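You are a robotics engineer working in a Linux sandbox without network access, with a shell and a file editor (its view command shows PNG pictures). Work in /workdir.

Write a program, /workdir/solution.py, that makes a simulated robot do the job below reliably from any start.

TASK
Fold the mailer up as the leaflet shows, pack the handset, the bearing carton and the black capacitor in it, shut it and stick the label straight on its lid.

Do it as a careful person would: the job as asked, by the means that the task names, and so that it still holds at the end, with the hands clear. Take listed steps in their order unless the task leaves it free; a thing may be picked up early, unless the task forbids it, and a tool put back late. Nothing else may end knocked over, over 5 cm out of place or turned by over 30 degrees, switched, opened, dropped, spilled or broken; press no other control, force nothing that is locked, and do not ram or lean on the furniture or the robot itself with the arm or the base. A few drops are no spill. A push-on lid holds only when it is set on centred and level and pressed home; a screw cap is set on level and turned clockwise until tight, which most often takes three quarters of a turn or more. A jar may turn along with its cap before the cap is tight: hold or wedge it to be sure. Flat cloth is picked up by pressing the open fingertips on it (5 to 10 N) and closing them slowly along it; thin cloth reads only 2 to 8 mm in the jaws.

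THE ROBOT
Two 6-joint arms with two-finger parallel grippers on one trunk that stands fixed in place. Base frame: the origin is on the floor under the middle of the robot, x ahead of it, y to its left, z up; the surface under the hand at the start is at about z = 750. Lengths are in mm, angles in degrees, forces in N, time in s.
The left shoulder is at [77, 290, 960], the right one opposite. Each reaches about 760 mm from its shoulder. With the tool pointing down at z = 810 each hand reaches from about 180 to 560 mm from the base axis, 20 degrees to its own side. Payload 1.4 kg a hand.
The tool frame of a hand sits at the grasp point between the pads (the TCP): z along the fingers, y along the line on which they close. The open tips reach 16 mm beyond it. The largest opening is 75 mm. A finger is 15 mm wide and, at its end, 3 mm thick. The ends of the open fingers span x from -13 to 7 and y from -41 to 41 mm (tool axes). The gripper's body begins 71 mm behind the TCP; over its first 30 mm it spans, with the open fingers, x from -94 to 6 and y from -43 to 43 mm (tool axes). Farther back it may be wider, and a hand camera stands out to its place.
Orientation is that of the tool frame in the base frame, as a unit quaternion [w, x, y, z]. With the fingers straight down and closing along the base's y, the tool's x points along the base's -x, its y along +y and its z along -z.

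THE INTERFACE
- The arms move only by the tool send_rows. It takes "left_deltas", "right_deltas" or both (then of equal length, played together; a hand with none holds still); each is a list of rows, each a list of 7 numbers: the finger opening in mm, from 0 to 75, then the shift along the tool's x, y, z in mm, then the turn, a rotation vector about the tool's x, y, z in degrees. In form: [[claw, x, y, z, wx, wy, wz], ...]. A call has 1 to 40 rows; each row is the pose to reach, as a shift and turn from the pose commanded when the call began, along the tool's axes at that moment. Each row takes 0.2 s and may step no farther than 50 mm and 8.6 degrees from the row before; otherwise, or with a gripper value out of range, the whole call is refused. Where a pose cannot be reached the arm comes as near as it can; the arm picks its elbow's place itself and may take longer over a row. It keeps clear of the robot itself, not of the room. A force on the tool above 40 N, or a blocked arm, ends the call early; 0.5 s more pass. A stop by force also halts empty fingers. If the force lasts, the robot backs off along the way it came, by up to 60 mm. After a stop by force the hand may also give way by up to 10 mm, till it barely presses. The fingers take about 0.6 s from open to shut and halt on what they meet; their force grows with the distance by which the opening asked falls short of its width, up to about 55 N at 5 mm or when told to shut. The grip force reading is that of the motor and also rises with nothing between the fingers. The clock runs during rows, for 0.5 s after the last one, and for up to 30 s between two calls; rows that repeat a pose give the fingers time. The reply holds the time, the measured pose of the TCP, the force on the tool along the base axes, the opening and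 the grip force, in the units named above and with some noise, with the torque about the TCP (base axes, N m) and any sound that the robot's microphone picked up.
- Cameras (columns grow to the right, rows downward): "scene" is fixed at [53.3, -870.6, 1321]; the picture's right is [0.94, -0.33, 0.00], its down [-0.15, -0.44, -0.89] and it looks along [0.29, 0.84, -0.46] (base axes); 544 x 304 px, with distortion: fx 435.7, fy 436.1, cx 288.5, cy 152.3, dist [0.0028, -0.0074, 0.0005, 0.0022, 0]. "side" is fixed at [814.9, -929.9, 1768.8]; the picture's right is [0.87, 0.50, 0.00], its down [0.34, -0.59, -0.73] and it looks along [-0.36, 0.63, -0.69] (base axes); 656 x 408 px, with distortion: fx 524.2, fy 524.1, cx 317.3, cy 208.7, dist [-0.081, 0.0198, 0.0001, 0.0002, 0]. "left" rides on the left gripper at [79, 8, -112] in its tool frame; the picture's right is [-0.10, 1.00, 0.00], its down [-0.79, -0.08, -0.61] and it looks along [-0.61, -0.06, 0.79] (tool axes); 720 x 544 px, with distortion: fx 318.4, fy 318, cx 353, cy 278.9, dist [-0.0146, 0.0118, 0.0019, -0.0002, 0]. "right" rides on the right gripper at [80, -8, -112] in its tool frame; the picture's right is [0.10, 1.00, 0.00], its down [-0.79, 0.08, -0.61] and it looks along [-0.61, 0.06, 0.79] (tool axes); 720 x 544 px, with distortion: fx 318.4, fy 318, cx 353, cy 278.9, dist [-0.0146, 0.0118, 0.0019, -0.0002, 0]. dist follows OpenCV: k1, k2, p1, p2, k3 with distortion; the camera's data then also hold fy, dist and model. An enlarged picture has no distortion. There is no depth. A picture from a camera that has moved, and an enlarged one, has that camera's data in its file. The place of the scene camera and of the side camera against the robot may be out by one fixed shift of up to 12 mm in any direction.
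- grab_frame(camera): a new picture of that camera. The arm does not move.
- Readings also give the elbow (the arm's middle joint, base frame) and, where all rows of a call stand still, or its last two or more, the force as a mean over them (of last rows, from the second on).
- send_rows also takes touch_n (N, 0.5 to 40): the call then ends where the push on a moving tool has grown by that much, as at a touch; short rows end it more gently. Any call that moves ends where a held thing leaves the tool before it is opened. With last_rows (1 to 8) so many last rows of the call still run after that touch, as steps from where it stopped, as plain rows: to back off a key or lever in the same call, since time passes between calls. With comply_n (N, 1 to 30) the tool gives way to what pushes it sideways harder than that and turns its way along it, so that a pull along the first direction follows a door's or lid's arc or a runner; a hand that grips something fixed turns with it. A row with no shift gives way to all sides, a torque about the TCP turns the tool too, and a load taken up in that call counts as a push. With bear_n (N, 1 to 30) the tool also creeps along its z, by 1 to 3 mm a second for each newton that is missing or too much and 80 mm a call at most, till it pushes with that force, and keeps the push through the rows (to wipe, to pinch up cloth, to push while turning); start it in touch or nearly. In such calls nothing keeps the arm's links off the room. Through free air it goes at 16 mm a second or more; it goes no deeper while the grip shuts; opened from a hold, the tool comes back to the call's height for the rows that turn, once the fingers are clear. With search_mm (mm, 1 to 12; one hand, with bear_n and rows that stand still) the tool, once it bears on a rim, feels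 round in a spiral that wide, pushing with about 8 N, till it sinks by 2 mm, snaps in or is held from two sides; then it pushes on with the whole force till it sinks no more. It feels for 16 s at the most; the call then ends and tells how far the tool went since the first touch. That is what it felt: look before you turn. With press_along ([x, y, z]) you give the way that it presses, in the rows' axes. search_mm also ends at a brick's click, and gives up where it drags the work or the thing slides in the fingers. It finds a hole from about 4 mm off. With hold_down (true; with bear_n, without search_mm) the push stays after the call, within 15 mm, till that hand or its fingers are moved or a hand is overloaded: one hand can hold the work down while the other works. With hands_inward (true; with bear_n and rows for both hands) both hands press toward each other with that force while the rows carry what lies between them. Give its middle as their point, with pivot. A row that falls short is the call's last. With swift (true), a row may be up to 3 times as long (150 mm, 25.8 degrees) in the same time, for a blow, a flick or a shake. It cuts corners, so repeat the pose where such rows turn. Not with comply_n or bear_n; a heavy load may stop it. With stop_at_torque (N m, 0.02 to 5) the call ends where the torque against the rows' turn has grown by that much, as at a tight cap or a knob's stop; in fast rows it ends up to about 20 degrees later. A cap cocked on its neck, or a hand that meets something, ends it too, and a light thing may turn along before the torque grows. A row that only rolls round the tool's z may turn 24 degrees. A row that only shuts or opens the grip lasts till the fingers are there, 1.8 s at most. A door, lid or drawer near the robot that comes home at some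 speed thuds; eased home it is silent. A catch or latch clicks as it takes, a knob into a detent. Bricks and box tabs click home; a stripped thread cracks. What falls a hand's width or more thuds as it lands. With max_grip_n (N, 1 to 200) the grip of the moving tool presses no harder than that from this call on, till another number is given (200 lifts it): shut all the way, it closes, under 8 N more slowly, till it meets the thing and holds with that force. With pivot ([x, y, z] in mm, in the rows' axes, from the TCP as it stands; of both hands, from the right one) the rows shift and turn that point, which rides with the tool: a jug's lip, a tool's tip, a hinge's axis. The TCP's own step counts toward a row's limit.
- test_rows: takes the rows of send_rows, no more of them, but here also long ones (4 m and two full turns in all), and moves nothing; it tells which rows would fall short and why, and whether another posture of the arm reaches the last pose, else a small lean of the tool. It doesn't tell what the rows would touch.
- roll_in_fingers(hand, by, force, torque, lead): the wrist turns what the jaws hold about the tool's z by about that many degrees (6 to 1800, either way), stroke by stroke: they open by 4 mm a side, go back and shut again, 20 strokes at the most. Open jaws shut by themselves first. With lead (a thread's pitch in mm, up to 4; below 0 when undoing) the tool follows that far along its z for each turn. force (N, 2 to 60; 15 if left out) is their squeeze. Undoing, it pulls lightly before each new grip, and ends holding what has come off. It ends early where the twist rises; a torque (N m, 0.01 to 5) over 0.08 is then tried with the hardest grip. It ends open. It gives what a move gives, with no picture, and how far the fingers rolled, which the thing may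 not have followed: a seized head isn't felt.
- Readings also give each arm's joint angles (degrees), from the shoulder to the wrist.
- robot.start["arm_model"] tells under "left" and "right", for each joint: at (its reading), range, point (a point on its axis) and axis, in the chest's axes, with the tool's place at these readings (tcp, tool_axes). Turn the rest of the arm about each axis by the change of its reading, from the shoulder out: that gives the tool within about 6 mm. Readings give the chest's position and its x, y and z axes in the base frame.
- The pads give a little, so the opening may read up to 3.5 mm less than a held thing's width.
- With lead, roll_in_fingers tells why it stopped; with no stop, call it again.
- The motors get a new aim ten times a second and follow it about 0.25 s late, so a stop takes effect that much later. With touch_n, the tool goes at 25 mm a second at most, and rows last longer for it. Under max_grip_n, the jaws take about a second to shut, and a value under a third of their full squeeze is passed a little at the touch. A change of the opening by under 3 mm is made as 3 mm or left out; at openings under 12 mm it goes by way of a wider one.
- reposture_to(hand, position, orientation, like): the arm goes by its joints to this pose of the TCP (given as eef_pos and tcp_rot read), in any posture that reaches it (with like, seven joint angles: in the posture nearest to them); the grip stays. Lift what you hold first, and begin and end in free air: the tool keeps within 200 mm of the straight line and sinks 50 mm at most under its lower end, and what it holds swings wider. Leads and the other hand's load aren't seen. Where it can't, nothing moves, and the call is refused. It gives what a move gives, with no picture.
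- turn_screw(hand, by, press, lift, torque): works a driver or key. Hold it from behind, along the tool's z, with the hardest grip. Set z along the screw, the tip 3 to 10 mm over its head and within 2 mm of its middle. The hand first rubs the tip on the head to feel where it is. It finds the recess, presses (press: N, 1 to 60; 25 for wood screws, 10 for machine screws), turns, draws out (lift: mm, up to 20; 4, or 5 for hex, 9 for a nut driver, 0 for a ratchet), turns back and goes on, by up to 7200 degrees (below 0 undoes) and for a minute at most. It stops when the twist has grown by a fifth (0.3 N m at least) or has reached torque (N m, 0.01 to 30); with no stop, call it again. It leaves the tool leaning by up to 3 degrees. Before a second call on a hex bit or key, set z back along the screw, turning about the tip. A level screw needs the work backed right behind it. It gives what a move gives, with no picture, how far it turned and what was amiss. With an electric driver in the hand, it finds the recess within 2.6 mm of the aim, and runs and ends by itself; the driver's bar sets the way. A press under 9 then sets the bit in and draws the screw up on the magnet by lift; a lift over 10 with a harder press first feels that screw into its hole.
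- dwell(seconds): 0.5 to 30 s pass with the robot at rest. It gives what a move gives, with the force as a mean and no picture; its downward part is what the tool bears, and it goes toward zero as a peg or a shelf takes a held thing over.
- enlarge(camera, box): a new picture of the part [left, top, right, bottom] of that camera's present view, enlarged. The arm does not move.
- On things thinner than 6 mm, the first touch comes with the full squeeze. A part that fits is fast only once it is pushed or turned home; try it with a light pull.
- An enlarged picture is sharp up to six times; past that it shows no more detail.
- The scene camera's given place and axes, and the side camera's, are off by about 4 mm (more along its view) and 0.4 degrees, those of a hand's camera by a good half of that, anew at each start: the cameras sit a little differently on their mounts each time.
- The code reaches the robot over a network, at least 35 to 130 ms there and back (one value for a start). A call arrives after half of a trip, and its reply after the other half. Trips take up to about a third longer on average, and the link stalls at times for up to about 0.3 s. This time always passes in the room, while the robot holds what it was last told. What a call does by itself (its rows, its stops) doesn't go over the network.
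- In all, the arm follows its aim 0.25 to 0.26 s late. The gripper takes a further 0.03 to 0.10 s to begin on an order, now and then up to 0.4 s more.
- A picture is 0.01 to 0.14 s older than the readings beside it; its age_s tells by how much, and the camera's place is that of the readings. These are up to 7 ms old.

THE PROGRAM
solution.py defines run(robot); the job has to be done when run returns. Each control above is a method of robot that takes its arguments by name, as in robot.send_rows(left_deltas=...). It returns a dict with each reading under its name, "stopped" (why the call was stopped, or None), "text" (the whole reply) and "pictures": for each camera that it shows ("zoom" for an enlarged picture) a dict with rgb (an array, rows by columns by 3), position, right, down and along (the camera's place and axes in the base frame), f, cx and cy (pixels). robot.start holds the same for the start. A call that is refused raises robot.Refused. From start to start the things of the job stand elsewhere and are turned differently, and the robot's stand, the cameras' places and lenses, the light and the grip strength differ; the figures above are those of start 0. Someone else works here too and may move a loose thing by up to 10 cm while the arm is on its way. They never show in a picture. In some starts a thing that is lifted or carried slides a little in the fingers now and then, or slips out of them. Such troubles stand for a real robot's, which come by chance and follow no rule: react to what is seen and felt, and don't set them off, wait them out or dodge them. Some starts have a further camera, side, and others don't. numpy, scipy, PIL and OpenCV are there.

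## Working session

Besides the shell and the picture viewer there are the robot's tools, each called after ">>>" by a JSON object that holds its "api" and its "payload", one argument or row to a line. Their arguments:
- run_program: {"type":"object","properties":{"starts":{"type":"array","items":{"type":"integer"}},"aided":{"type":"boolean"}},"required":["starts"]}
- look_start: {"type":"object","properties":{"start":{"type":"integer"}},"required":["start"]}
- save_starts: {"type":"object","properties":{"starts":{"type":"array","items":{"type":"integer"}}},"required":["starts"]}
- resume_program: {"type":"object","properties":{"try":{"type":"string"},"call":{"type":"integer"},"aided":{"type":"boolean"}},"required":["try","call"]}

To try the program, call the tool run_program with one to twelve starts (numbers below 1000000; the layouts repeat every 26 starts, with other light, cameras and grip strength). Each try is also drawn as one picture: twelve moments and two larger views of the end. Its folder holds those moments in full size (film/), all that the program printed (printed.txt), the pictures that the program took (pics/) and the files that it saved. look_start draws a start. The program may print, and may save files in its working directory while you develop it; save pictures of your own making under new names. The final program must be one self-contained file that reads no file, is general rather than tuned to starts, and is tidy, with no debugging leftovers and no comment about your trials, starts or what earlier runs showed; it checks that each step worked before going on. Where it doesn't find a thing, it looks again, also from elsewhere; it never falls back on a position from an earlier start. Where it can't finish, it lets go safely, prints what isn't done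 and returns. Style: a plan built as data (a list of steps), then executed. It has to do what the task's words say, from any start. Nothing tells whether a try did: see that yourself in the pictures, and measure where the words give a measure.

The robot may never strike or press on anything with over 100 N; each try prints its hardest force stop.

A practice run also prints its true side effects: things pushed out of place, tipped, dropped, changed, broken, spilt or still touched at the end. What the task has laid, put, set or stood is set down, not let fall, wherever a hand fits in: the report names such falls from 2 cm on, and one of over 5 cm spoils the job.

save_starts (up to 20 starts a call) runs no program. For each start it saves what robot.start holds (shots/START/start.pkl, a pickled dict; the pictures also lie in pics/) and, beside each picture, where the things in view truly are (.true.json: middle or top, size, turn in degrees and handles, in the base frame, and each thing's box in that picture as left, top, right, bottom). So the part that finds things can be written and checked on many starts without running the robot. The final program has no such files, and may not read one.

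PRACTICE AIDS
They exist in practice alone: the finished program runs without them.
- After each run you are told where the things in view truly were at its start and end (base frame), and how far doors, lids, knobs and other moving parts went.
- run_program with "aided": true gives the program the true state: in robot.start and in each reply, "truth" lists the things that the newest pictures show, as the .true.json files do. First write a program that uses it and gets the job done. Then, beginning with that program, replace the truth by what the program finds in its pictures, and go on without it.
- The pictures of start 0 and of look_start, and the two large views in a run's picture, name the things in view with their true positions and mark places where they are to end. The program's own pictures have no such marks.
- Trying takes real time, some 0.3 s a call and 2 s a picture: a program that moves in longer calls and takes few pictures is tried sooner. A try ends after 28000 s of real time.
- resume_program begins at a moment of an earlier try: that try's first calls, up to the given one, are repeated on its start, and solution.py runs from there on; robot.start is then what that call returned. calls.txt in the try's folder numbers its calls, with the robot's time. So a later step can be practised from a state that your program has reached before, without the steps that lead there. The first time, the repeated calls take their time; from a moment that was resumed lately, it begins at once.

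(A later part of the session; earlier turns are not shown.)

View /workdir/dev/m.png

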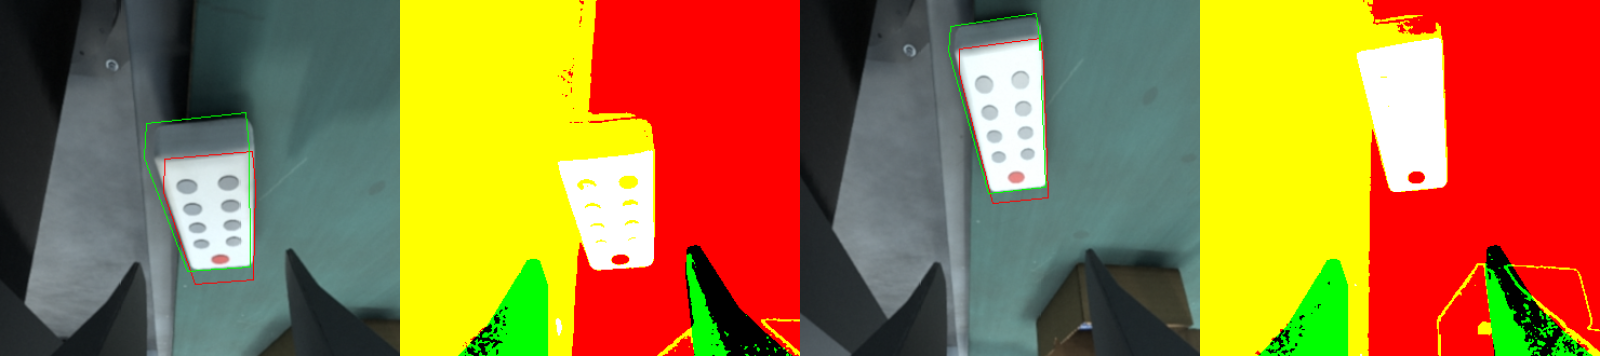

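```bash
cd /workdir && ls && wc -l sol/*.py && cat sol/80_fold.py
```

```text
build.py
dev
exp
mk.py
pics
runs
shots
sol
sol_bak_082
sol_bak_083
sol_bak_094
sol_bak_110
sol_bak_ctx10
sol_bak_ctx11
sol_bak_ctx12
sol_bak_ctx13
sol_bak_ctx14
sol_bak_ctx15
sol_bak_ctx16
sol_bak_ctx7
sol_bak_ctx9
solution.final
solution.py
src
start0
   155 sol/10_geometry.py
   216 sol/20_arm.py
   120 sol/30_mailer.py
   354 sol/40_vision.py
   389 sol/50_cell.py
   157 sol/60_survey.py
   277 sol/70_skills.py
   602 sol/80_fold.py
   186 sol/82_pack.py
   155 sol/84_shut.py
   133 sol/86_label.py
   121 sol/90_plan.py
  2865 total
# ---------------------------------------------------------------------------- lifting the blank off the board

OVERHANG = 35
SEESAW_TILT = 17
FRONT_GIVE = 12     # by so much the front crease yields to the blank's weight
FRONT_BENDS = (70, 64, 58, 52)
FIRST_BEND = 64
BACK_BENDS = (160, 156, 152)
UPRIGHT = 74        # from this angle on, the side walls will draw a wall or an ear upright
PIN_LEAVES = 125
WING_SPOT = (186, 120)
SCRAPE_FORCE = 6    # keeps a fingertip on the board while it pushes the blank's edge


def overhang(cell, floor):
    """How far the front wall's right corner stands out over the board's edge."""
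    return cell.edge - apply(floor, (-118, -83, 0))[0]


def tipping_yaws(cell):
    """Between these yaws the left hand reaches the wing and the right one keeps clear of the robot's stand."""
    return np.interp(cell.edge, (250, 350), (-19.5, -16)), np.interp(cell.edge, (200, 250), (-7.5, -3))


def ready_to_tip(cell, floor):
    least, most = tipping_yaws(cell)
    return abs(overhang(cell, floor) - OVERHANG) < 8 and least < yaw_of(floor) < most


@lru_cache(maxsize=None)
def blank_rim():
    """Points on the flat blank's outline that a fingertip can stand beside, and the outward directions."""
    points, outward = (np.vstack(part) for part in zip(*map(panel_edges, PANELS)))
    covered = lambda spots: np.any([inside(panel[3], spots) for panel in PANELS.values()], axis=0)
    along = np.cross(UP, outward)
    rim = ~covered(points + 4 * outward)
    free = rim.copy()
    for sideways in (-14, 0, 14):
        free &= covered(points - 3 * outward + sideways * along)
        for out in (5, 18, 30):
            free &= ~covered(points + out * outward + sideways * along)
    return points[rim], points[free], outward[free]


def slide_room(cell, floor, pivot, angle):
    """How near the blank comes to anything else while it turns about a pivot."""
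    things = [apply(T, block_cloud((-l / 2, l / 2), (-w / 2, w / 2), (0, 0), 15))
              for name, T in cell.items.items() for l, w, _ in [ITEMS[name][0]]]
    things = np.vstack(things + [apply(cell.label, block_cloud(*FEEDER[:2], (0, 0), 15))])[:, :2]
    rooms = []
    for part in np.linspace(0, angle, int(abs(angle) / 6) + 2)[1:]:
        moved = about(pivot, rz(part)) @ floor
        rim = apply(moved, blank_rim()[0][::2])[:, :2]
        rooms += [np.linalg.norm(rim[:, None] - things, axis=2).min(), cell.edge + BOARD_DEPTH + 25 - rim[:, 0].max(),
                  rim[:, 0].min() - cell.edge + 90]
    return min(rooms)


def turns_that_ready(cell, floor):
    """Turns about a point of the blank that leave it ready to be tipped: (cost, pivot, angle)."""
    spots = [(0, 198), (0, 160), (0, 110), (0, 50), (0, -50), (0, -110), (0, -160), (0, -198), (-90, 105), (-90, 0),
             (87, 105), (87, 0), (87, -105), (185, 105), (185, 0), (185, -105)]
    turns = []
    for pivot in apply(floor, np.c_[spots, np.full(len(spots), CARD / 2)]):
        angles = np.arange(*np.add(tipping_yaws(cell), (2, -2)), 0.25) - yaw_of(floor)
        misses = np.array([abs(overhang(cell, about(pivot, rz(a)) @ floor) - OVERHANG) for a in angles])
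        if misses.min() < 2 and pivot[0] > cell.edge + 25:
            angle = angles[misses.argmin()]
            room = slide_room(cell, floor, pivot, angle)
            end = about(pivot, rz(angle)) @ floor
            cost = max(0, 25 - room) ** 2 / 10 + 0.5 * abs(yaw_of(end) + 11) + 0.05 * abs(end[1, 3]) + 0.1 * abs(angle)
            turns.append((cost, pivot, angle))
    return sorted(turns, key=lambda turn_: turn_[0])


def turns_toward_ready(cell):
    """The turns to try next, best first; where one will not do, the first of two."""
    floor = cell.mailer.floor
    turns = turns_that_ready(cell, floor)
    if turns and turns[0][0] < 25:
        return turns
    for spot, yaw in product(product((-30, 30, 87, 150), (-60, 0, 60)), (-35, -20, 0, 12)):
        pivot, angle = apply(floor, (*spot, CARD / 2)), yaw - yaw_of(floor)
        second = turns_that_ready(cell, about(pivot, rz(angle)) @ floor) if abs(angle) > 4 else []
        if second:
            cost = max(0, 25 - slide_room(cell, floor, pivot, angle)) ** 2 / 10 + 0.1 * abs(angle)
            turns.append((8 + cost + second[0][0], pivot, angle))
    return sorted(turns, key=lambda turn_: turn_[0])


def plan_turn(cell, pivot, angle):
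    """Which hand pushes the blank's edge to turn it, its poses, and the ways that it pushes."""
    _, points, outward = blank_rim()
    points, outward = apply(cell.mailer.floor, points), outward @ cell.mailer.floor[:3, :3].T
    ways = np.sign(angle) * np.cross(UP, points - pivot)
    levers = np.linalg.norm(ways, axis=1)
    square = -(ways * outward).sum(1) / levers
    motions = [about(pivot, rz(a)) for a in np.linspace(0, angle, int(abs(angle) / 12) + 2)]
    for i in np.argsort(-square ** 4 * np.minimum(levers, 300))[:40:3]:
        spots = [apply(motion, (*points[i, :2], BOARD_Z)) for motion in motions]
        pushes = [-motion[:3, :3] @ outward[i] for motion in motions]
        if square[i] < 0.8 or min(spot[0] for spot in spots) < cell.edge + 20:
            continue
        hand = 'left' if np.mean(spots, axis=0)[1] > pivot[1] else 'right'

        def place(rotation, k):
            j = max(0, k - 2)
            T = standing(spots[j], rotation)
            T = pose(-pushes[j] * (((apply(T, FINGER_ENDS) - spots[j]) @ pushes[j]).max() + 9 * (k < 2))) @ T
            return raised(T, 25 * (k == 0)) if abs(rotation[:, 2] @ pushes[j]) < 0.4 else None

        rotations = leaning(cell, (0, 15, 30))
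        scenes = [cell.obstacles(hand, without=('other hand',))] * (len(spots) + 2)
        try:
            poses = cell.choose(hand, rotations, place, scenes, change=swivel_costs(rotations),
                                penalties=np.array([10 * (1 + R[2, 2]) for R in rotations]))
        except Trouble:
            continue
        pin = pin_pose(cell, OTHER[hand], [pivot], toward=(0, -SIGN[hand], 3), without=('other hand',), beside=swept_by(cell, hand, poses))
        return hand, poses[1:], pushes, pin
    raise Trouble('no edge of the blank can be pushed')


def look_at_flat_blank(cell, hand, doubt=(15, 15, 0.3, 0.2, 0.2, 5)):
    cell.travel(hand, cell.vantage(hand, cell.mailer.point('floor', 0, 40 * SIGN[hand]), 300))
    cell.look([hand], floor_doubt=doubt)


def slide_to_edge(cell):
    """Turn the blank about a fingertip until its right front corner stands out over the board's edge."""
    for _ in range(6):
        if ready_to_tip(cell, cell.mailer.floor):
            return
        for _, pivot, angle in turns_toward_ready(cell)[:12]:
            try:
                hand, poses, pushes, pin = plan_turn(cell, pivot, angle)
                break
            except Trouble:
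                continue
        else:
            break
        park(cell, hand)
        come_down(cell, OTHER[hand], pin, 7)
        come_down(cell, hand, poses[0], SCRAPE_FORCE)
        force = 4.0
        cell.glide(hand, poses[1:], force * np.array(pushes) - SCRAPE_FORCE * UP, 50)
        for _ in range(2):
            force = float(np.clip(force + 0.8 * cell.push_force(hand, pushes[-1]), 1, 10))
            cell.glide(hand, poses[-1:], force * pushes[-1] - SCRAPE_FORCE * UP, 50)
        lift_off(cell, hand)
        lift_off(cell, OTHER[hand])
        cell.mailer = cell.mailer.moved(about(pivot, rz(angle)))
        park(cell, OTHER[hand])
        look_at_flat_blank(cell, hand)
    raise Trouble('the blank cannot be slid to the edge of the board')


def hinged(flat, angle):
    """The blank swung up about its front crease."""
    return Mailer(flat.floor @ about(PANELS['front'][1], ry(-angle)), flat.angles | {'front': angle})


def tipped(cell, tilt):
    """The blank rocked on its front crease, as far as that is bent, and then on the board's edge."""
    bend = np.clip(cell.mailer.angles['front'] - FRONT_GIVE, 0, tilt)
    return hinged(cell.mailer, bend).moved(about((cell.edge, 0, BOARD_Z), ry(bend - tilt)))


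def tip_blank(cell):
    """Press the overhanging corner down, so that the lid rises off the board."""
    spot = (-108, -72, CARD / 2)
    flat, high = cell.mailer, tipped(cell, SEESAW_TILT)
    T = pin_pose(cell, 'right', [flat.point('front', *spot)], [high], leans=(0, 12, 24, 34), without=('other hand',))
    park(cell, 'right')
    cell.travel('left', cell.vantage('left', high.point('lid', 130, 60), 280, heading=-70, lean=40, mailer=tipped(cell, 30),
                                     beside=swept_by(cell, 'right', [T, raised(T, 25)])))
    come_down(cell, 'right', T, 1, 15)
    lowered = pose(high.point('front', *spot) - flat.point('front', *spot)) @ T
    push_through(cell, 'right', [lowered], [-4 * UP], speed=20)
    cell.mailer = high
    cell.look(['left'], floor_doubt=(8, 8, 10, 2, 7, 3))


def drawn_in(cell):
    return pose((max(0, 250 - cell.edge), 0, 0))


def laid_flat(cell):
    """The tipped blank with its floor back on the board, clear of the robot's stand."""
    normal = cell.mailer.floor[:3, 2]
    back = about((cell.edge, cell.mailer.floor[1, 3], BOARD_Z), turn(np.degrees(np.cross(normal, UP))))
    return cell.mailer.moved(drawn_in(cell) @ back).level()


def take_wing(cell):
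    """Take the raised blank by its left wing, with a grip that can swing it far up."""
    flat = laid_flat(cell)
    plan = lambda bend: pinch_poses(cell, 'left', 'left wing', WING_SPOT, [cell.mailer, hinged(flat, 28), hinged(flat, bend)],
                                    range(-100, -39, 3), [27], [-1], 75, ('other hand',))
    pinch(cell, 'left', first_way(plan, FRONT_BENDS)[1], 75)
    cell.mailer = cell.mailer.folded({'left wing': 27})
    lift_off(cell, 'right')


def bend_front_wall(cell):
    """Hold the front wall down and swing the rest up, so that the wall will stand off the board."""
    flat, follow = laid_flat(cell), holding(cell, 'left', 'left wing')
    margin = lambda angle: joint_margin(cell.arms['left'].readings_for(follow(hinged(flat, angle))))
    low = next((angle for angle in range(16, 28) if margin(angle) > 10), 28)
    cell.mailer = hinged(flat, low)
    cell.glide('left', [follow(cell.mailer)])

    def plan(bend):
        states = [hinged(flat, angle) for angle in np.linspace(low, bend, 5)]
        poses = [follow(state) for state in states]
        if margin(bend) < 2:
            raise Trouble('the left hand cannot swing the blank up')
        spots = [flat.point('front', -70, y, CARD / 2) for y in (45, 25)]
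        return states, poses, pin_pose(cell, 'right', spots, states, beside=swept_by(cell, 'left', poses))

    states, poses, pin = first_way(plan, FRONT_BENDS)
    come_down(cell, 'right', pin, PIN_FORCE + 2)
    try:
        cell.glide('left', poses[1:], [2.7 * state.floor[:3, 2] for state in states[1:]], wait=3)
        cell.glide('left', poses[:1:-1], ZERO, 90)
    except Trouble:
        insist(cell, 'left', poses[0], ZERO, 60)
        raise
    lift_off(cell, 'right')
    cell.glide('left', poses[1:2])
    cell.mailer = states[1].folded({'front': sprung_back(states[-1].angles['front']) - 2})


def carry(cell, hand, panel, wish, suits, lift=35):
    """Carry the mailer by a held panel to the free place that is nearest to a wish (x, y, yaw) and suits."""
    arm, start, follow = cell.arms[hand], cell.mailer, holding(cell, hand, panel)
    here = place_of(start)
    moved = lambda place: start.moved(lying(*place) @ inv(lying(*here)))
    things = cKDTree(cell.obstacles(hand, without=('other hand', *PANELS)))
    cloud = apply(inv(lying(*here)), thinned(np.vstack([start.cloud(), Mailer(lying(*here), start.angles).cloud()]), 10))
    room = lambda floor: things.query(apply(floor, cloud), distance_upper_bound=30)[0].min()
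    least = min(12, room(lying(*here)) - 2)
    places = [here] + [place for place in product(wish[0] + np.arange(-45, 46, 15), wish[1] + np.arange(-120, 121, 15),
                                                  wish[2] + np.arange(-12, 13, 6)) if place[0] > cell.edge + 75]
    costs = [off_place(place, wish) + 3 * max(0, 30 - room(lying(*place))) + 15 * (place != here) for place in places]
    for _, place in sorted(zip(costs, places))[:60]:
        floors = [raised(blend(lying(*here), lying(*place), t), lift) for t in np.linspace(0, 1, 6)] + [lying(*place)]
        poses = [follow(start.moved(floor @ inv(lying(*here)))) for floor in floors] if place != here else []
        if all(joint_margin(arm.readings_for(T)) > 4 and room(floor) > least for T, floor in zip(poses, floors)) and suits(place):
            if poses:
                cell.glide(hand, poses, ZERO, 80)
            cell.mailer = moved(place)
            return
    raise Trouble('there is no good place for the mailer')


def back_swing(cell, mailer, start, end, opening=0):
    """The states in which the back wall is folded over, and the poses of the hand that holds the wing."""
    states = stages(mailer.folded({'back': start}), 'back', PIN_LEAVES, 16)
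    states += stages(states[-1], 'back', end, 10)[1:]
    return states, pinch_poses(cell, 'left', 'left wing', WING_SPOT, states, range(-135, -94, 5), range(-30, 41, 5),
                               [-1], opening, ('other hand',))


def work_place(cell):
    """Where both hands have room to work on the blank: x, y and yaw."""
    return 425, max(np.clip(cell.end - 380, -50, 0), cell.label[1, 3] + 310), 0


def place_off_feeder(cell):
    """Far enough from the label's feeder for the right hand to get under the right flap."""
    return 425, max(work_place(cell)[1], cell.label[1, 3] + 390), 0


def packing_place(cell):
    return 425, min(work_place(cell)[1], 0), 0


def off_place(place, wish):
    return abs(np.subtract(place, wish)) @ (1, 0.5, 2)


def place_of(mailer):
    return *mailer.floor[:2, 3], mailer.yaw()


def carry_blank(cell):
    suits = lambda place: possible(back_swing, cell, Mailer(lying(*place), cell.mailer.angles), FIRST_BEND, BACK_BENDS[1])
    watch(cell, 'right')
    carry(cell, 'left', 'left wing', work_place(cell), suits)
    watch(cell, 'right')
    cell.look(['right'], {'front': 5, 'back': 3, 'lid': 3}, (8, 8, 8, 3, 3, 3))


def floor_points(cell, *spots):
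    return [cell.mailer.point('floor', x, y, CARD / 2) for x, y in spots]


def pin_under_lid(cell):
    states = stages(cell.mailer.folded({'back': 70}), 'back', PIN_LEAVES, 10)
    points = floor_points(cell, (5, -50), (0, -68), (-10, -60), (-20, -60))
< truncated lines 342-347 >
...e.poses['lid'][:3, 2] for state in states])
    cell.mailer = states[-1]


def bend_back_wall(cell):
    """Press the floor down and swing the wing up as far as this grip allows."""
    high, follow = cell.mailer, holding(cell, 'left', 'left wing')
    front = high.point('floor', -56, 0)
    flat = Mailer(lying(*front[:2], high.yaw()) @ pose((56, 0, 0)), high.angles)
    lowering = [Mailer(blend(high.floor, flat.floor, t), flat.angles | {'back': 32 * t}) for t in (0.33, 0.67, 1)]
    cell.mailer = lowering[-1]
    T = pin_under_lid(cell)
    cell.mailer = high
    presses = [pose(apply(state.floor @ inv(flat.floor), apply(T, TIP)) - apply(T, TIP)) @ T for state in (high, *lowering)]
    cell.travel('right', raised(presses[0], 25), 0)
    cell.glide('right', presses[:1])
    cell.drive({'right': cell.path_through('right', presses[1:], -8 * UP),
                'left': cell.path_through('left', [follow(state) for state in lowering])}, 40)
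    cell.glide('right', [T], -PIN_FORCE * UP)
    cell.mailer = lowering[-1]
    swing_wing(cell)
    snap(cell, 'swung', ('side',)); tipinfo(cell, 'left'); tipinfo(cell, 'right')


def retake_wing(cell):
    """Take the wing again if it was lost while the lid was still low."""
    if not cell.pinches('left') and cell.mailer.angles['back'] < 50:
        states = stages(cell.mailer, 'back', FIRST_BEND, 22)
        bend = cell.mailer.angles['left wing'] + 12
        grip = pinch_poses(cell, 'left', 'left wing', WING_SPOT, states, range(-120, -39, 4), [bend], [-1], 50, ('other hand',))[1]
        come_down(cell, 'right', pin_under_lid(cell), PIN_FORCE)
        pinch(cell, 'left', grip, 50)
        cell.mailer = cell.mailer.folded({'left wing': bend})
        swing_wing(cell)


def raise_back_wall(cell):
    """Shift the grip and fold the lid far over the floor; the finger that holds the floor leaves on the way."""
    if cell.pinches('left'):
        states, poses = first_way(lambda end: back_swing(cell, cell.mailer, FIRST_BEND, end), BACK_BENDS)
        cell.grip('left', 14)
        cell.glide('left', poses[:1], 3 * states[0].poses['lid'][:3, 2])
    else:
        states, (_, _, *poses) = first_way(lambda end: back_swing(cell, cell.mailer, cell.mailer.angles['back'], end, 50), BACK_BENDS)
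        come_down(cell, 'right', pin_under_lid(cell), PIN_FORCE)
        pinch(cell, 'left', poses[0], 50)
    squeeze(cell, 'left', PINCH_FORCE + 10)
    snap(cell, 'regrasped', ('side',)); tipinfo(cell, 'left'); tipinfo(cell, 'right')
    pinned = sum(state.angles['back'] <= PIN_LEAVES for state in states)
    forces = [3.8 * state.poses['lid'][:3, 2] - 2 * UP for state in states]
    cell.glide('left', poses[1:pinned], forces[1:pinned])
    cell.mailer = states[pinned - 1]
    snap(cell, 'pin leaves', ('side',)); tipinfo(cell, 'left'); tipinfo(cell, 'right')
    T = cell.arms['right'].target()
    cell.glide('right', [T, backed(raised(T, 8), 110)], ZERO, 90)
    cell.mailer = states[-1]
    watch(cell, 'right')
    snap(cell, 'unpinned')
    cell.glide('left', poses[pinned:], -5 * UP, wait=1)
    snap(cell, 'over', ('scene', 'side', 'right')); tipinfo(cell, 'left')
    cell.wait(4)
    rest = sum(state.angles['back'] < 86 for state in states)
    cell.glide('left', poses[rest:][::-1], ZERO)
    cell.mailer = states[rest].folded({'left wing': 0})
    let_go(cell, 'left')
    cell.mailer = cell.mailer.folded({'back': 88})
    watch(cell, 'left')
    cell.look(HANDS, {'back': 10, 'lid': 6, 'left wing': 12})


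def raise_front_wall(cell):
    """Hold the blank down and push the wall over in line with that finger, so that the blank does not turn."""
    states = stages(cell.mailer, 'front', overfold(87))
    T = pin_pose(cell, 'left', floor_points(cell, (26, 93), (22, 93)), states, (34, 42, 51), (0.2, 1, 0))
    come_down(cell, 'left', T, PIN_FORCE + 2)
    fold_over(cell, 'right', 'front', [(-107, 62), (-98, 62)], 87, UPRIGHT, {'back': 3, 'left front ear': 10, 'right front ear': 10})
    lift_off(cell, 'left')
    watch(cell, 'left')
    cell.look(HANDS, {'front': 3, 'back': 3, 'left front ear': 5, 'right front ear': 5})


def hold_box(cell, hand):
    """Pinch the front wall on the hand's own side and press the box onto the board."""
    if cell.pinches(hand):
        return
    s = SIGN[hand]
    states = [cell.mailer, tilted(cell.mailer, OTHER[hand], CURL[0][0])]
    plan = lambda lean: pinch_poses(cell, hand, 'front', (-102, 41 * s), states, [-s * lean], [89], opening=30)
    grip = first_way(plan, (45, 38, 30))[1]
    pinch(cell, hand, grip)
    cell.glide(hand, [grip], -PIN_FORCE * UP)
    cell.mailer = cell.mailer.folded({'front': 89})
    cell.look(HANDS, {'front': 3}, HELD_DOWN)


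def release_box(cell, hand):
    if cell.pinches(hand):
        cell.glide(hand, [cell.arms[hand].target()], ZERO)
        let_go(cell, hand)
    watch(cell, hand)
    cell.look(HANDS, {'front': 3, 'back': 3, 'lid': 3})


def shift_box(cell, hand, place):
    """Draw the held box to a place, unless it is about there."""
    wish = place(cell)
    if off_place(place_of(cell.mailer), wish) > 20 or place_of(cell.mailer)[1] < wish[1] - 12:
        park(cell, OTHER[hand])
        cell.glide(hand, [cell.arms[hand].target()], ZERO)
        carry(cell, hand, 'front', wish, lambda found: found[1] > wish[1] - 12, 4)
        cell.glide(hand, [cell.arms[hand].target()], -PIN_FORCE * UP)
        watch(cell, OTHER[hand])
        cell.look(HANDS, {'front': 3, 'back': 3, 'lid': 3})


def fold_back_ear(cell, side):
    """Push low, lest the wall tips the ear into the flap, and rub downward at the end, lest the wall falls back."""
    s, box = SIDES[side], cell.mailer
    rotations = [aim(box.yaw() - s * heading, lean, s * spin)
                 for heading, lean, spin in product(range(0, 106, 15), (25, 35, 45, 55, 62), range(45, 136, 15))]
    lid = box.folded({'back': box.angles['back'] + 4}).cloud(set(PANELS) - {'lid', 'tuck', f'{side} wing'})
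    fold_over(cell, side, f'{side} back ear', [(x, 116 * s) for x in (77, 77, 68)], 92, UPRIGHT, {'back': 10, 'front': 2},
              rotations=rotations, beside=lid)


def fold_front_ear(cell, side):
    fold_over(cell, side, f'{side} front ear', [(-73, 120 * SIDES[side])], 88, UPRIGHT, {'back': 3, 'front': 2})


def square_back_wall(cell, side):
    """A folded wall gives easily backward; push it upright again by the lid's wing."""
    if cell.mailer.angles['back'] > 84:
        return
    wing = f'{side} wing'
    states = stages(cell.mailer, 'back', 95, 10)
    forces = [1.2 * state.poses[wing][:3, 2] for state in states]
    poses = sweep_poses(cell, side, wing, (180, 100 * SIDES[side]), states, forces, leaning(cell, (45, 57, 70)))
    cell.travel(side, poses[0], 0)
    cell.glide(side, poses[1:3])
    cell.glide(side, poses[3:], forces[1:], 40, wait=0.6)
    cell.mailer = states[-1]
    snap(cell, 'squared'); tipinfo(cell, side)
    cell.glide(side, poses[-2::-1], ZERO)
    cell.mailer = cell.mailer.folded({'back': 88})
    watch(cell, side)
    cell.look(HANDS, {'back': 10, 'lid': 5, wing: 14}, HELD_DOWN)


# How high the holder lifts a side flap's end, and the angles of its outer and inner wall.
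CURL = ((57, 0, 0), (36, 9, 7), (16, 18, 13), (0, 28, 20), (0, 45, 28), (0, 62, 34), (0, 78, 38), (0, 90, 42))
# The inner wall's angle, the opening of the jaws and how far they lean in over the box.
ROLL = ((42, 64, 14), (70, 64, 14), (92, 64, 14), (112, 50, 12), (135, 38, 7), (157, 22, 0))
ROLL_AGAIN = ((98, 56, 16), *ROLL[-3:])
FLAP_END = 212
FRONT_HELD = 87     # the side wall's top catches on a front wall that leans in, and on its ear if it leans far out


def tilted(mailer, side, lift):
    """The box with the end of one side flap lifted; it rests on the other side's wall, or on its flap's end."""
    s, rest = SIDES[side], 87 if mailer.angles[f'{OTHER[side]} outer'] > 45 else FLAP_END
    return Mailer(mailer.floor @ about((0, -rest * s, 0), rx(s * np.degrees(lift / (rest + FLAP_END)))), mailer.angles)


def curled(mailer, side, outer, inner):
    return mailer.folded({f'{side} outer': outer, f'{side} top': inner / 2, f'{side} inner': inner / 2})


def curl_of(mailer, side):
    return mailer.angles[f'{side} outer'], mailer.angles[f'{side} top'] + mailer.angles[f'{side} inner']


def rolled_in(cell, side):
    return np.greater(curl_of(cell.mailer, side), (83, 164 if side in cell.clicked else 175)).all()


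def curl_forces(states, side):
    return np.array([state.poses[f'{side} inner'][:3, 2] * (1 + state.angles[f'{side} inner'] / 14) for state in states])


def roll_poses(cell, side, steps):
    """How the jaws straddle a raised wall while one finger rolls its inner wall over; the last pose squeezes it."""
    s, box = SIDES[side], cell.mailer
    states = [curled(box, side, 90, inner) for inner, _, _ in steps] + [curled(box, side, 90, 180)]
    handled = tuple(f'{side} {part}' for part in ('outer', 'top', 'inner', 'front ear', 'back ear'))

    def place(lean, k):
        R = box.floor[:3, :3] @ rx(-s * steps[k][2] if k < len(steps) else 0) @ aim(0, lean, 0)
        if k == len(steps):
            return standing(box.point('floor', 0, 83.5 * s, 22), R)
        touch = standing(states[k].point(f'{side} inner', 0, 191 * s, -CARD / 2), R, -states[k].poses[f'{side} inner'][:3, 2])
        return touch @ pose((0, s * steps[k][1] / 2, 0))

    return states, cell.choose(side, range(8, 37, 4), place, [cell.obstacles(side, state, handled) for state in states],
                               [opening for _, opening, _ in steps] + [10], forces=[ZERO] * len(steps) + [-20 * UP])


def seat_tabs(cell, hand, T):
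    """Squeeze the rolled wall shut and slide the fingers down it till both tabs click into the floor."""
    before = cell.clicks
    for force in (7, 10, 7, 12):
        cell.arms[hand].opening = 0
        insist(cell, hand, T, ZERO, 20, wait=1.2, max_grip_n=15)
        if cell.arms[hand].width < 3:
            raise Trouble(f'the {hand} fingers miss the wall')
        T = T @ pose((0, -cell.miss(hand) @ T[:3, 1], 0))
        snap(cell, 'squeezed', (OTHER[hand],)); tipinfo(cell, hand)
        insist(cell, hand, raised(T, -14), -1.8 * force * UP, 15, wait=0.6, max_grip_n=force)
        snap(cell, 'slid', (OTHER[hand],)); tipinfo(cell, hand)
        cell.glide(hand, [cell.arms[hand].tool()], ZERO)
        if cell.clicks > before:
            cell.clicked.add(hand)
        if cell.clicks > before + 1:
            return
        cell.grip(hand, 16)
        cell.glide(hand, [raised(T, 4)])
    raise Trouble('the tabs do not click into the floor')


def lift_flap(cell, side, follow):
    """Tilt the held box till its flap is seen high enough for a fingertip to get under it; gives the lift that took."""
    holder, box, lift = OTHER[side], cell.mailer, CURL[0][0]
    cell.mailer = tilted(box, side, lift)
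    cell.glide(holder, [follow(box)], ZERO)
    for _ in range(4):
        cell.glide(holder, [follow(tilted(box, side, lift))], ZERO)
        cell.settle(holder)
        cell.look(HANDS, {'front': 3, f'{side} outer': 2, f'{holder} outer': 2}, (3, 3, 4, 4, 4, 2))
        lack = BOARD_Z + CURL[0][0] - cell.mailer.point(f'{side} inner', 0, FLAP_END * SIDES[side])[2]
        report(cell, 'tilt %.1f lack %.1f' % (lift, lack))
        if lack < 6:
            return lift
        lift += min(25, lack)
    raise Trouble(f'the {side} flap does not come off the board')


def curl_flap(cell, side, follow, ending):
    """Get a fingertip under a side flap, tilting the box while the flap lies low, and push the flap upright."""
    holder, box, (outer, inner) = OTHER[side], cell.mailer, curl_of(cell.mailer, side)
    steps = CURL if outer < 18 else [(0, min(outer, 70), inner)] + [step for step in CURL if step[1] > min(outer, 70) + 6]
    states = [tilted(curled(box, side, *angles), side, lift) for lift, *angles in steps]
    lowered, forces = sum(lift > 0 for lift, _, _ in steps), curl_forces(states, side)
    scale = lift_flap(cell, side, follow) / CURL[0][0] if lowered else 0
    poses = sweep_poses(cell, side, f'{side} inner', (0, 191 * SIDES[side]), states, forces, ending=ending[:3, :3])
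    cell.travel(side, poses[0], 0)
    cell.glide(side, poses[1:3])
    if lowered:
        lowering = [follow(tilted(box, side, scale * lift)) for lift, _, _ in CURL[1:lowered + 1]]
        cell.drive({side: cell.path_through(side, poses[3:lowered + 3], forces[1:lowered + 1]),
                    holder: cell.path_through(holder, lowering)}, 40)
        cell.glide(holder, [follow(box)], -PIN_FORCE * UP)
    cell.glide(side, poses[lowered + 3:], forces[lowered + 1:])
    cell.arms[side].opening = 13


def raise_sprung_wall(cell, side, straddle):
    """Straddle a rolled wall that has sprung open, as it lies, and swing it upright."""
    point, axis = cell.mailer.hinge(f'{side} outer')
    poses = [about(point, turn(axis * (angle - 90))) @ straddle for angle in spaced(curl_of(cell.mailer, side)[0] - 6, 90, 12)]
    cell.travel(side, backed(poses[0], 50), ROLL_AGAIN[0][1])
    cell.glide(side, poses[:1])
    cell.glide(side, poses[1:], -2 * SIDES[side] * cell.mailer.floor[:3, 1] - UP, 40)


def lean_front_wall(cell, holder):
    """Turn the jaws that hold the front wall till it leans out a little, or stands square once a side wall holds it."""
    arm, (point, axis) = cell.arms[holder], cell.mailer.hinge('front')
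    inward = arm.tool()[:3, 1] * np.sign(arm.tool()[:3, 1] @ cell.mailer.floor[:3, 0])
    excess = np.degrees(np.arccos(inward[2])) - (89.5 if cell.clicked else FRONT_HELD)
    if excess > 1:
        insist(cell, holder, about(point, turn(-excess * axis)) @ arm.target(), None, 40)


def roll_side(cell, side):
    """Raise the side wall, roll its inner wall in over the ears and squeeze it home."""
    holder, box = OTHER[side], cell.mailer
    follow, steps = holding(cell, holder, 'front', True), ROLL if curl_of(box, side)[1] < 60 else ROLL_AGAIN
    rolled, rolls = roll_poses(cell, side, steps)
    if steps is ROLL:
        curl_flap(cell, side, follow, rolls[0])
    else:
        raise_sprung_wall(cell, side, rolls[0])
    drift = pose((cell.arms[holder].tip() - apply(follow(box), TIP)) * (1, 1, 0))
    lean_front_wall(cell, holder)
    forces = curl_forces(rolled, side) - 2.5 * SIDES[side] * box.floor[:3, 1]
    for k, (inner, opening, _) in enumerate(steps):
        cell.mailer = rolled[k].moved(drift)
        snap(cell, 'rolling', ()) if k == 0 else 0; tipinfo(cell, side)
        insist(cell, side, drift @ rolls[k], forces[k] if inner < 120 else -3 * UP, 40, opening=opening)
        if cell.miss(side)[2] < -12:
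            raise Trouble(f'the {side} hand is held up by something')
    cell.glide(holder, [cell.arms[holder].tool()], -2 * UP)
    cell.mailer = rolled[-1].moved(drift)
    seat_tabs(cell, side, drift @ rolls[-1])
    let_go(cell, side, 30, 75)
    watch(cell, side)
    cell.look(HANDS, {f'{side} outer': 3, f'{side} inner': 8, 'back': 2, 'lid': 3}, HELD_DOWN)
```

```bash
cd /workdir && sed -n 335,352p sol/80_fold.py; cat sol/70_skills.py
```

```text
        bend = cell.mailer.angles['left wing'] + 12
        grip = pinch_poses(cell, 'left', 'left wing', WING_SPOT, states, range(-120, -39, 4), [bend], [-1], 50, ('other hand',))[1]
        come_down(cell, 'right', pin_under_lid(cell), PIN_FORCE)
        pinch(cell, 'left', grip, 50)
        cell.mailer = cell.mailer.folded({'left wing': bend})
        swing_wing(cell)


def raise_back_wall(cell):
    """Shift the grip and fold the lid far over the floor; the finger that holds the floor leaves on the way."""
    if cell.pinches('left'):
        states, poses = first_way(lambda end: back_swing(cell, cell.mailer, FIRST_BEND, end), BACK_BENDS)
        cell.grip('left', 14)
        cell.glide('left', poses[:1], 3 * states[0].poses['lid'][:3, 2])
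    else:
        states, (_, _, *poses) = first_way(lambda end: back_swing(cell, cell.mailer, cell.mailer.angles['back'], end, 50), BACK_BENDS)
        come_down(cell, 'right', pin_under_lid(cell), PIN_FORCE)
        pinch(cell, 'left', poses[0], 50)
# ---------------------------------------------------------------------------- what a hand can do

FINGER_ENDS = corners((-7.6, 5), (-3, 3), (16,))
PINCH_FORCE = 25
PIN_FORCE = 16
SET_SHARE = 0.59      # so much of a fold stays in the card
SWEEP_LEANS = (15, 30, 45, 57)
CREASE_STIFFNESS = {'front': 5.6, 'back': 5.6, 'lid': 6.0, 'tuck': 2.8, 'wing': 3.0, 'ear': 0.7}    # N mm per degree


def possible(plan, *args):
    """Whether a way to do something can be planned."""
    with suppress(Trouble):
        return bool(plan(*args))


def first_way(plan, options):
    """The plan for the first of these options that has one."""
    for option in options[:-1]:
        with suppress(Trouble):
            return plan(option)
    return plan(options[-1])


def nearer_first(point):
    return sorted(HANDS, key=lambda hand: -SIGN[hand] * (point[1] + 20))


def leaning(cell, leans, step=30):
    """All ways to hold the tool at these leans, square to the mailer."""
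    return [aim(cell.mailer.yaw() + heading, lean, spin) for lean in leans for heading in (range(0, 360, step) if lean else (0,))
            for spin in range(0, 360, step)]


def swivel_costs(rotations, most=35):
    rotations = np.array(rotations)
    apart = np.degrees(np.arccos(((np.einsum('aij,bij->ab', rotations, rotations) - 1) / 2).clip(-1, 1)))
    return np.where(apart <= most, 0.2 * apart, np.inf)


def standing(point, rotation, normal=UP):
    """The pose in which the shut fingertips just touch a surface at a point."""
    T = at(point, rotation)
    return pose(-normal * ((apply(T, FINGER_ENDS) - point) @ normal).min()) @ T


def backed(T, distance):
    return T @ pose((0, 0, -distance))


def raised(T, height):
    return pose(height * UP) @ T


def swept_by(cell, hand, poses, opening=0):
    """Points on a hand in all of these poses."""
    arm = cell.arms[hand]
    return thinned(np.vstack([arm.cloud(arm.readings_for(T), opening) for T in poses]))


def watch(cell, hand, height=30):
    """Stand back to the hand's own side, its camera on the mailer."""
    target = cell.mailer.point('floor', 10, 30 * SIGN[hand], height)
    cell.travel(hand, cell.vantage(hand, target, 310, heading=cell.mailer.yaw() - 60 * SIGN[hand], lean=36 + height / 5))


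def come_down(cell, hand, T, force, height=25, most=5):
    """Set the shut fingertips down at a pose and press with a force."""
    cell.approach(hand, raised(T, height), 0)
    cell.glide(hand, [raised(T, 4)])
    cell.settle(hand, 2, 1)
    cell.glide(hand, [T, T], [ZERO, -force * UP], 40, wait=0.2)
    if cell.miss(hand)[2] > most + 0.3 * force:
        raise Trouble(f'the {hand} hand finds nothing to press on')


def lift_off(cell, hand, height=25):
    T = cell.arms[hand].target()
    cell.glide(hand, [T, raised(T, height)], ZERO, 70)


def pin_pose(cell, hand, points, states=(), leans=(0, 15, 30, 42), toward=UP, without=(), beside=NOTHING):
    """How to press on one of these points, clear of the states to come; the wrist would lie toward a direction."""
    later = thinned(np.vstack([beside] + [cell.obstacles(hand, state, without) for state in (cell.mailer, *states)]))
    options = list(product(points, leaning(cell, leans, 15)))
    place = lambda option, k: raised(standing(*option), 25 * k)
    penalties = np.array([20 * (1 - unit(R @ WRIST) @ unit(toward)) for _, R in options])
    penalties += np.repeat(range(len(points)), len(options) // len(points))
    return cell.choose(hand, options, place, [later, cell.obstacles(hand, without=without)], penalties=penalties,
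                       forces=None if 'other hand' in without else ZERO)[0]


def pinch_poses(cell, hand, panel, spot, states, headings, bends=None, flips=(1, -1), opening=0, without=(), through=()):
    """How to hold a panel by its faces at a spot in each state; the jaws may turn it to any of the bends.

    With an opening, two poses come first: before and around the panel as it is now.
    through names further panels that lie between the fingers.
    """
    options = list(product(headings, flips, bends or [cell.mailer.angles[panel]]))
    grips = [pose((*spot, 0), rz(heading) @ [[0, 0, 1], [flip, 0, 0], [0, flip, 0]]) for heading, flip, _ in options]
    first = 2 * (opening > 0)
    states = [states[0]] * first + list(states)
    scenes = [cell.obstacles(hand, state, without + (panel, *through) * (k >= first)) for k, state in enumerate(states)]
    place = lambda i, k: backed(states[k].folded({panel: options[i][2]}).poses[panel] @ grips[i], 45 * (k < first - 1))
    change = [[0.2 * abs(a[2] - b[2]) if a[:2] == b[:2] and abs(a[2] - b[2]) < 21 else np.inf for a in options] for b in options]
    return cell.choose(hand, range(len(options)), place, scenes, [opening] * first + [5] * (len(states) - first),
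                       np.array(change), np.array([abs(bend - cell.mailer.angles[panel]) / 20 for _, _, bend in options]))


def squeeze(cell, hand, force=PINCH_FORCE):
    cell.grip(hand, 0, force, 1.2)
    if not cell.pinches(hand):
        raise Trouble(f'the {hand} fingers miss the card')


def pinch(cell, hand, grip, opening=30):
    cell.approach(hand, backed(grip, 45), opening)
    cell.glide(hand, [grip])
    cell.settle(hand, 2, 1)
    squeeze(cell, hand)


def holding(cell, hand, panel, measured=False):
    """Gives, for a state of the mailer, the pose of the hand that holds this panel."""
    arm = cell.arms[hand]
    grip = inv(cell.mailer.poses[panel]) @ (arm.tool() if measured else arm.target())
    return lambda state: state.poses[panel] @ grip


def let_go(cell, hand, opening=30, distance=45):
    cell.grip(hand, opening)
    cell.glide(hand, [backed(cell.arms[hand].target(), distance)], ZERO, 90)


def push_through(cell, hand, poses, forces, speed=60, most=10):
    """Follow poses against the expected forces; what the fingertips fall short of one adds to the push."""
    extra = 0.0
    for k, (T, force) in enumerate(zip(poses, forces)):
        way, last = unit(force), k == len(poses) - 1
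        for _ in range(2 + last):
            cell.glide(hand, [T], force + extra * way, speed)
            extra = np.clip(extra + 0.9 * cell.push_force(hand, way), -np.linalg.norm(force), most)
            if abs(cell.miss(hand) @ way) < (2 if last else 6):
                break
        if np.linalg.norm(cell.miss(hand)) > HELD_UP:
            raise Trouble(f'the {hand} hand is held up by something')


def insist(cell, hand, T, force, speed, **options):
    """Go on to a pose though what is between the fingers gives way."""
    for _ in range(5):
        with suppress(Slip):
            return cell.glide(hand, [T], force, speed, **options)
    raise Trouble(f'the {hand} hand does not get on')


def sprung_back(angle):
    """Where a crease comes to rest after it was held at an angle."""
    return max(0.0, min(SET_SHARE * angle, angle - 24))


def overfold(angle):
    return angle / SET_SHARE


@lru_cache(maxsize=None)
def finger_cloud():
    """Points along the edges of the shut fingers."""
    edges = [(x, s * thick, 16 - height) for height, width, thick in FINGER for x in (5, 5 - width) for s in (1, -1)]
    return np.vstack([spaced(a, b, 4) for a, b in zip(edges, edges[4:])])


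def behind(mailer, panel, spot, rotation):
    """The shut fingers, their tips under a spot, just touching a panel's outer face; the tips' gap; the lever of the touch."""
    frame, (_, point, axis, outline) = mailer.poses[panel], PANELS[panel]
    T = at(mailer.point(panel, *spot), rotation)
    fingers = apply(inv(frame) @ T, finger_cloud())
    fingers = fingers[inside(outline, fingers)]
    depth = fingers[:, 2].max()
    touch = fingers[fingers[:, 2] > depth - 1].mean(0) * (1, 1, 0)
    return pose(-(depth + CARD / 2) * frame[:3, 2]) @ T, depth, np.linalg.norm(np.cross(touch - point, axis))


def sweep_poses(cell, hand, panel, spot, states, forces, rotations=None, ending=None, beside=NOTHING):
    """How to come in behind a panel and push it through the states, at one spot or at one for each.

    Two poses of approach come first.
    """
    rotations = rotations or leaning(cell, SWEEP_LEANS)
    spots = np.broadcast_to(spot, (len(states), 2))[[0, 0, *range(len(states))]]
    states = [states[0], states[0], *states]
    scenes = [np.vstack([cell.obstacles(hand, state, (panel,) * (k > 1)), beside]) for k, state in enumerate(states)]
    touches = [[behind(state, panel, spot, R) for R in rotations] for state, spot in zip(states[2:], spots[2:])]
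    touches = touches[:1] * 2 + touches
    depths, levers = np.array([[touch[1:] for touch in row] for row in touches]).transpose(2, 0, 1)

    def place(i, k):
        T = touches[k][i][0]
        height = lambda T: apply(T, FINGER_ENDS)[:, 2].min() - BOARD_Z
        if k > 1:
            return T if height(T) > 4 else None
        T = pose(-8 * states[k].poses[panel][:3, 2]) @ T
        return backed(raised(T, max(0, 3 - height(T))), 40 * (k == 0))

    wanted = np.array([[0.85 * lever_of(panel, spot)] for spot in spots])
    penalties = np.where(depths < 32, depths / 2 + (wanted - levers).clip(0, None) ** 2 / 8, np.inf)
    if ending is not None:
        penalties[-1] += swivel_costs([ending, *rotations])[0, 1:]
    return cell.choose(hand, range(len(rotations)), place, scenes, change=swivel_costs(rotations), penalties=penalties,
                       forces=[ZERO, ZERO, *forces], steady=3)


def stages(mailer, crease, end, step=20):
    """The states on the way to a crease's angle."""
    return [mailer.folded({crease: angle}) for angle in spaced(mailer.angles[crease], end, step)]


def crease_moment(crease, angle, rest):
    """The moment in N mm that holds a crease at an angle, if it would rest at another."""
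    return CREASE_STIFFNESS[crease.split()[-1]] * (angle - max(rest, sprung_back(angle)))


def lever_of(panel, spot):
    _, point, axis, _ = PANELS[panel]
    return np.linalg.norm(np.cross((*spot, 0) - point, axis))


def push_forces(states, panel, spot):
    """The forces with which a fingertip pushes a panel; it lifts as little as its friction allows."""
    forces = []
    for state in states:
        normal = state.poses[panel][:3, 2]
        way = unit(normal * (1, 1, 0.4 if normal[2] > 0 else 1))
        moment = crease_moment(panel, state.angles[panel], states[0].angles[panel])
        forces.append(way / (way @ normal) * moment / lever_of(panel, spot))
    return np.array(forces)


def sweep(cell, hand, panel, track, end, rest, **manner):
    """Push a panel over to an angle, hold it there and let it spring back to about its rest.

    On the way the fingertips slide along a track of spots on the panel; they return at its last one.
    """
    states = stages(cell.mailer, panel, end)
    angles = [state.angles[panel] for state in states]
    spots = np.array([np.interp(angles, np.linspace(0, end, len(track)), along) for along in zip(*track)]).T
    forces = push_forces(states, panel, spots[-1])
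    poses = sweep_poses(cell, hand, panel, spots, states, forces, **manner)
    cell.travel(hand, poses[0], 0)
    cell.glide(hand, poses[1:3])
    push_through(cell, hand, poses[3:], forces[1:], most=2.5 + np.linalg.norm(forces[-1]))
    cell.mailer = states[-1]
    snap(cell, 'pushed', ()); tipinfo(cell, hand)
    cell.wait(4)
    before = states[0].folded({panel: states[0].angles[panel] - 12})
    back = [pose(state.point(panel, *spots[-1]) - state.point(panel, *there)) @ T
            for T, state, there in zip(poses[1:], [before, *states], [spots[0], *spots]) if state.angles[panel] > rest - 38][::-1]
    cell.glide(hand, back[1:] + [backed(back[-1], 40)], ZERO, 90)
    cell.mailer = cell.mailer.folded({panel: rest})


def fold_over(cell, hand, panel, track, wanted, least, doubts, height=30, **manner):
    """Fold a panel over, harder each time, till it is seen to stay beyond the least angle; the other hand holds the mailer.

    doubts names other creases that may move.
    """
    for more in (0, 6, 12, None):
        if cell.mailer.angles[panel] > least:
            return
        if 'back' in lineage(panel) and cell.mailer.angles['back'] < UPRIGHT - 8:
            raise Trouble('the back wall has sunk')
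        if more is not None:
            sweep(cell, hand, panel, track, overfold(wanted) + more, wanted, **manner)
            watch(cell, hand, height)
            cell.look(HANDS, doubts | {panel: 14}, HELD_DOWN)
            report(cell, 'swept')
    raise Trouble(f'the {panel} does not stay folded')
```

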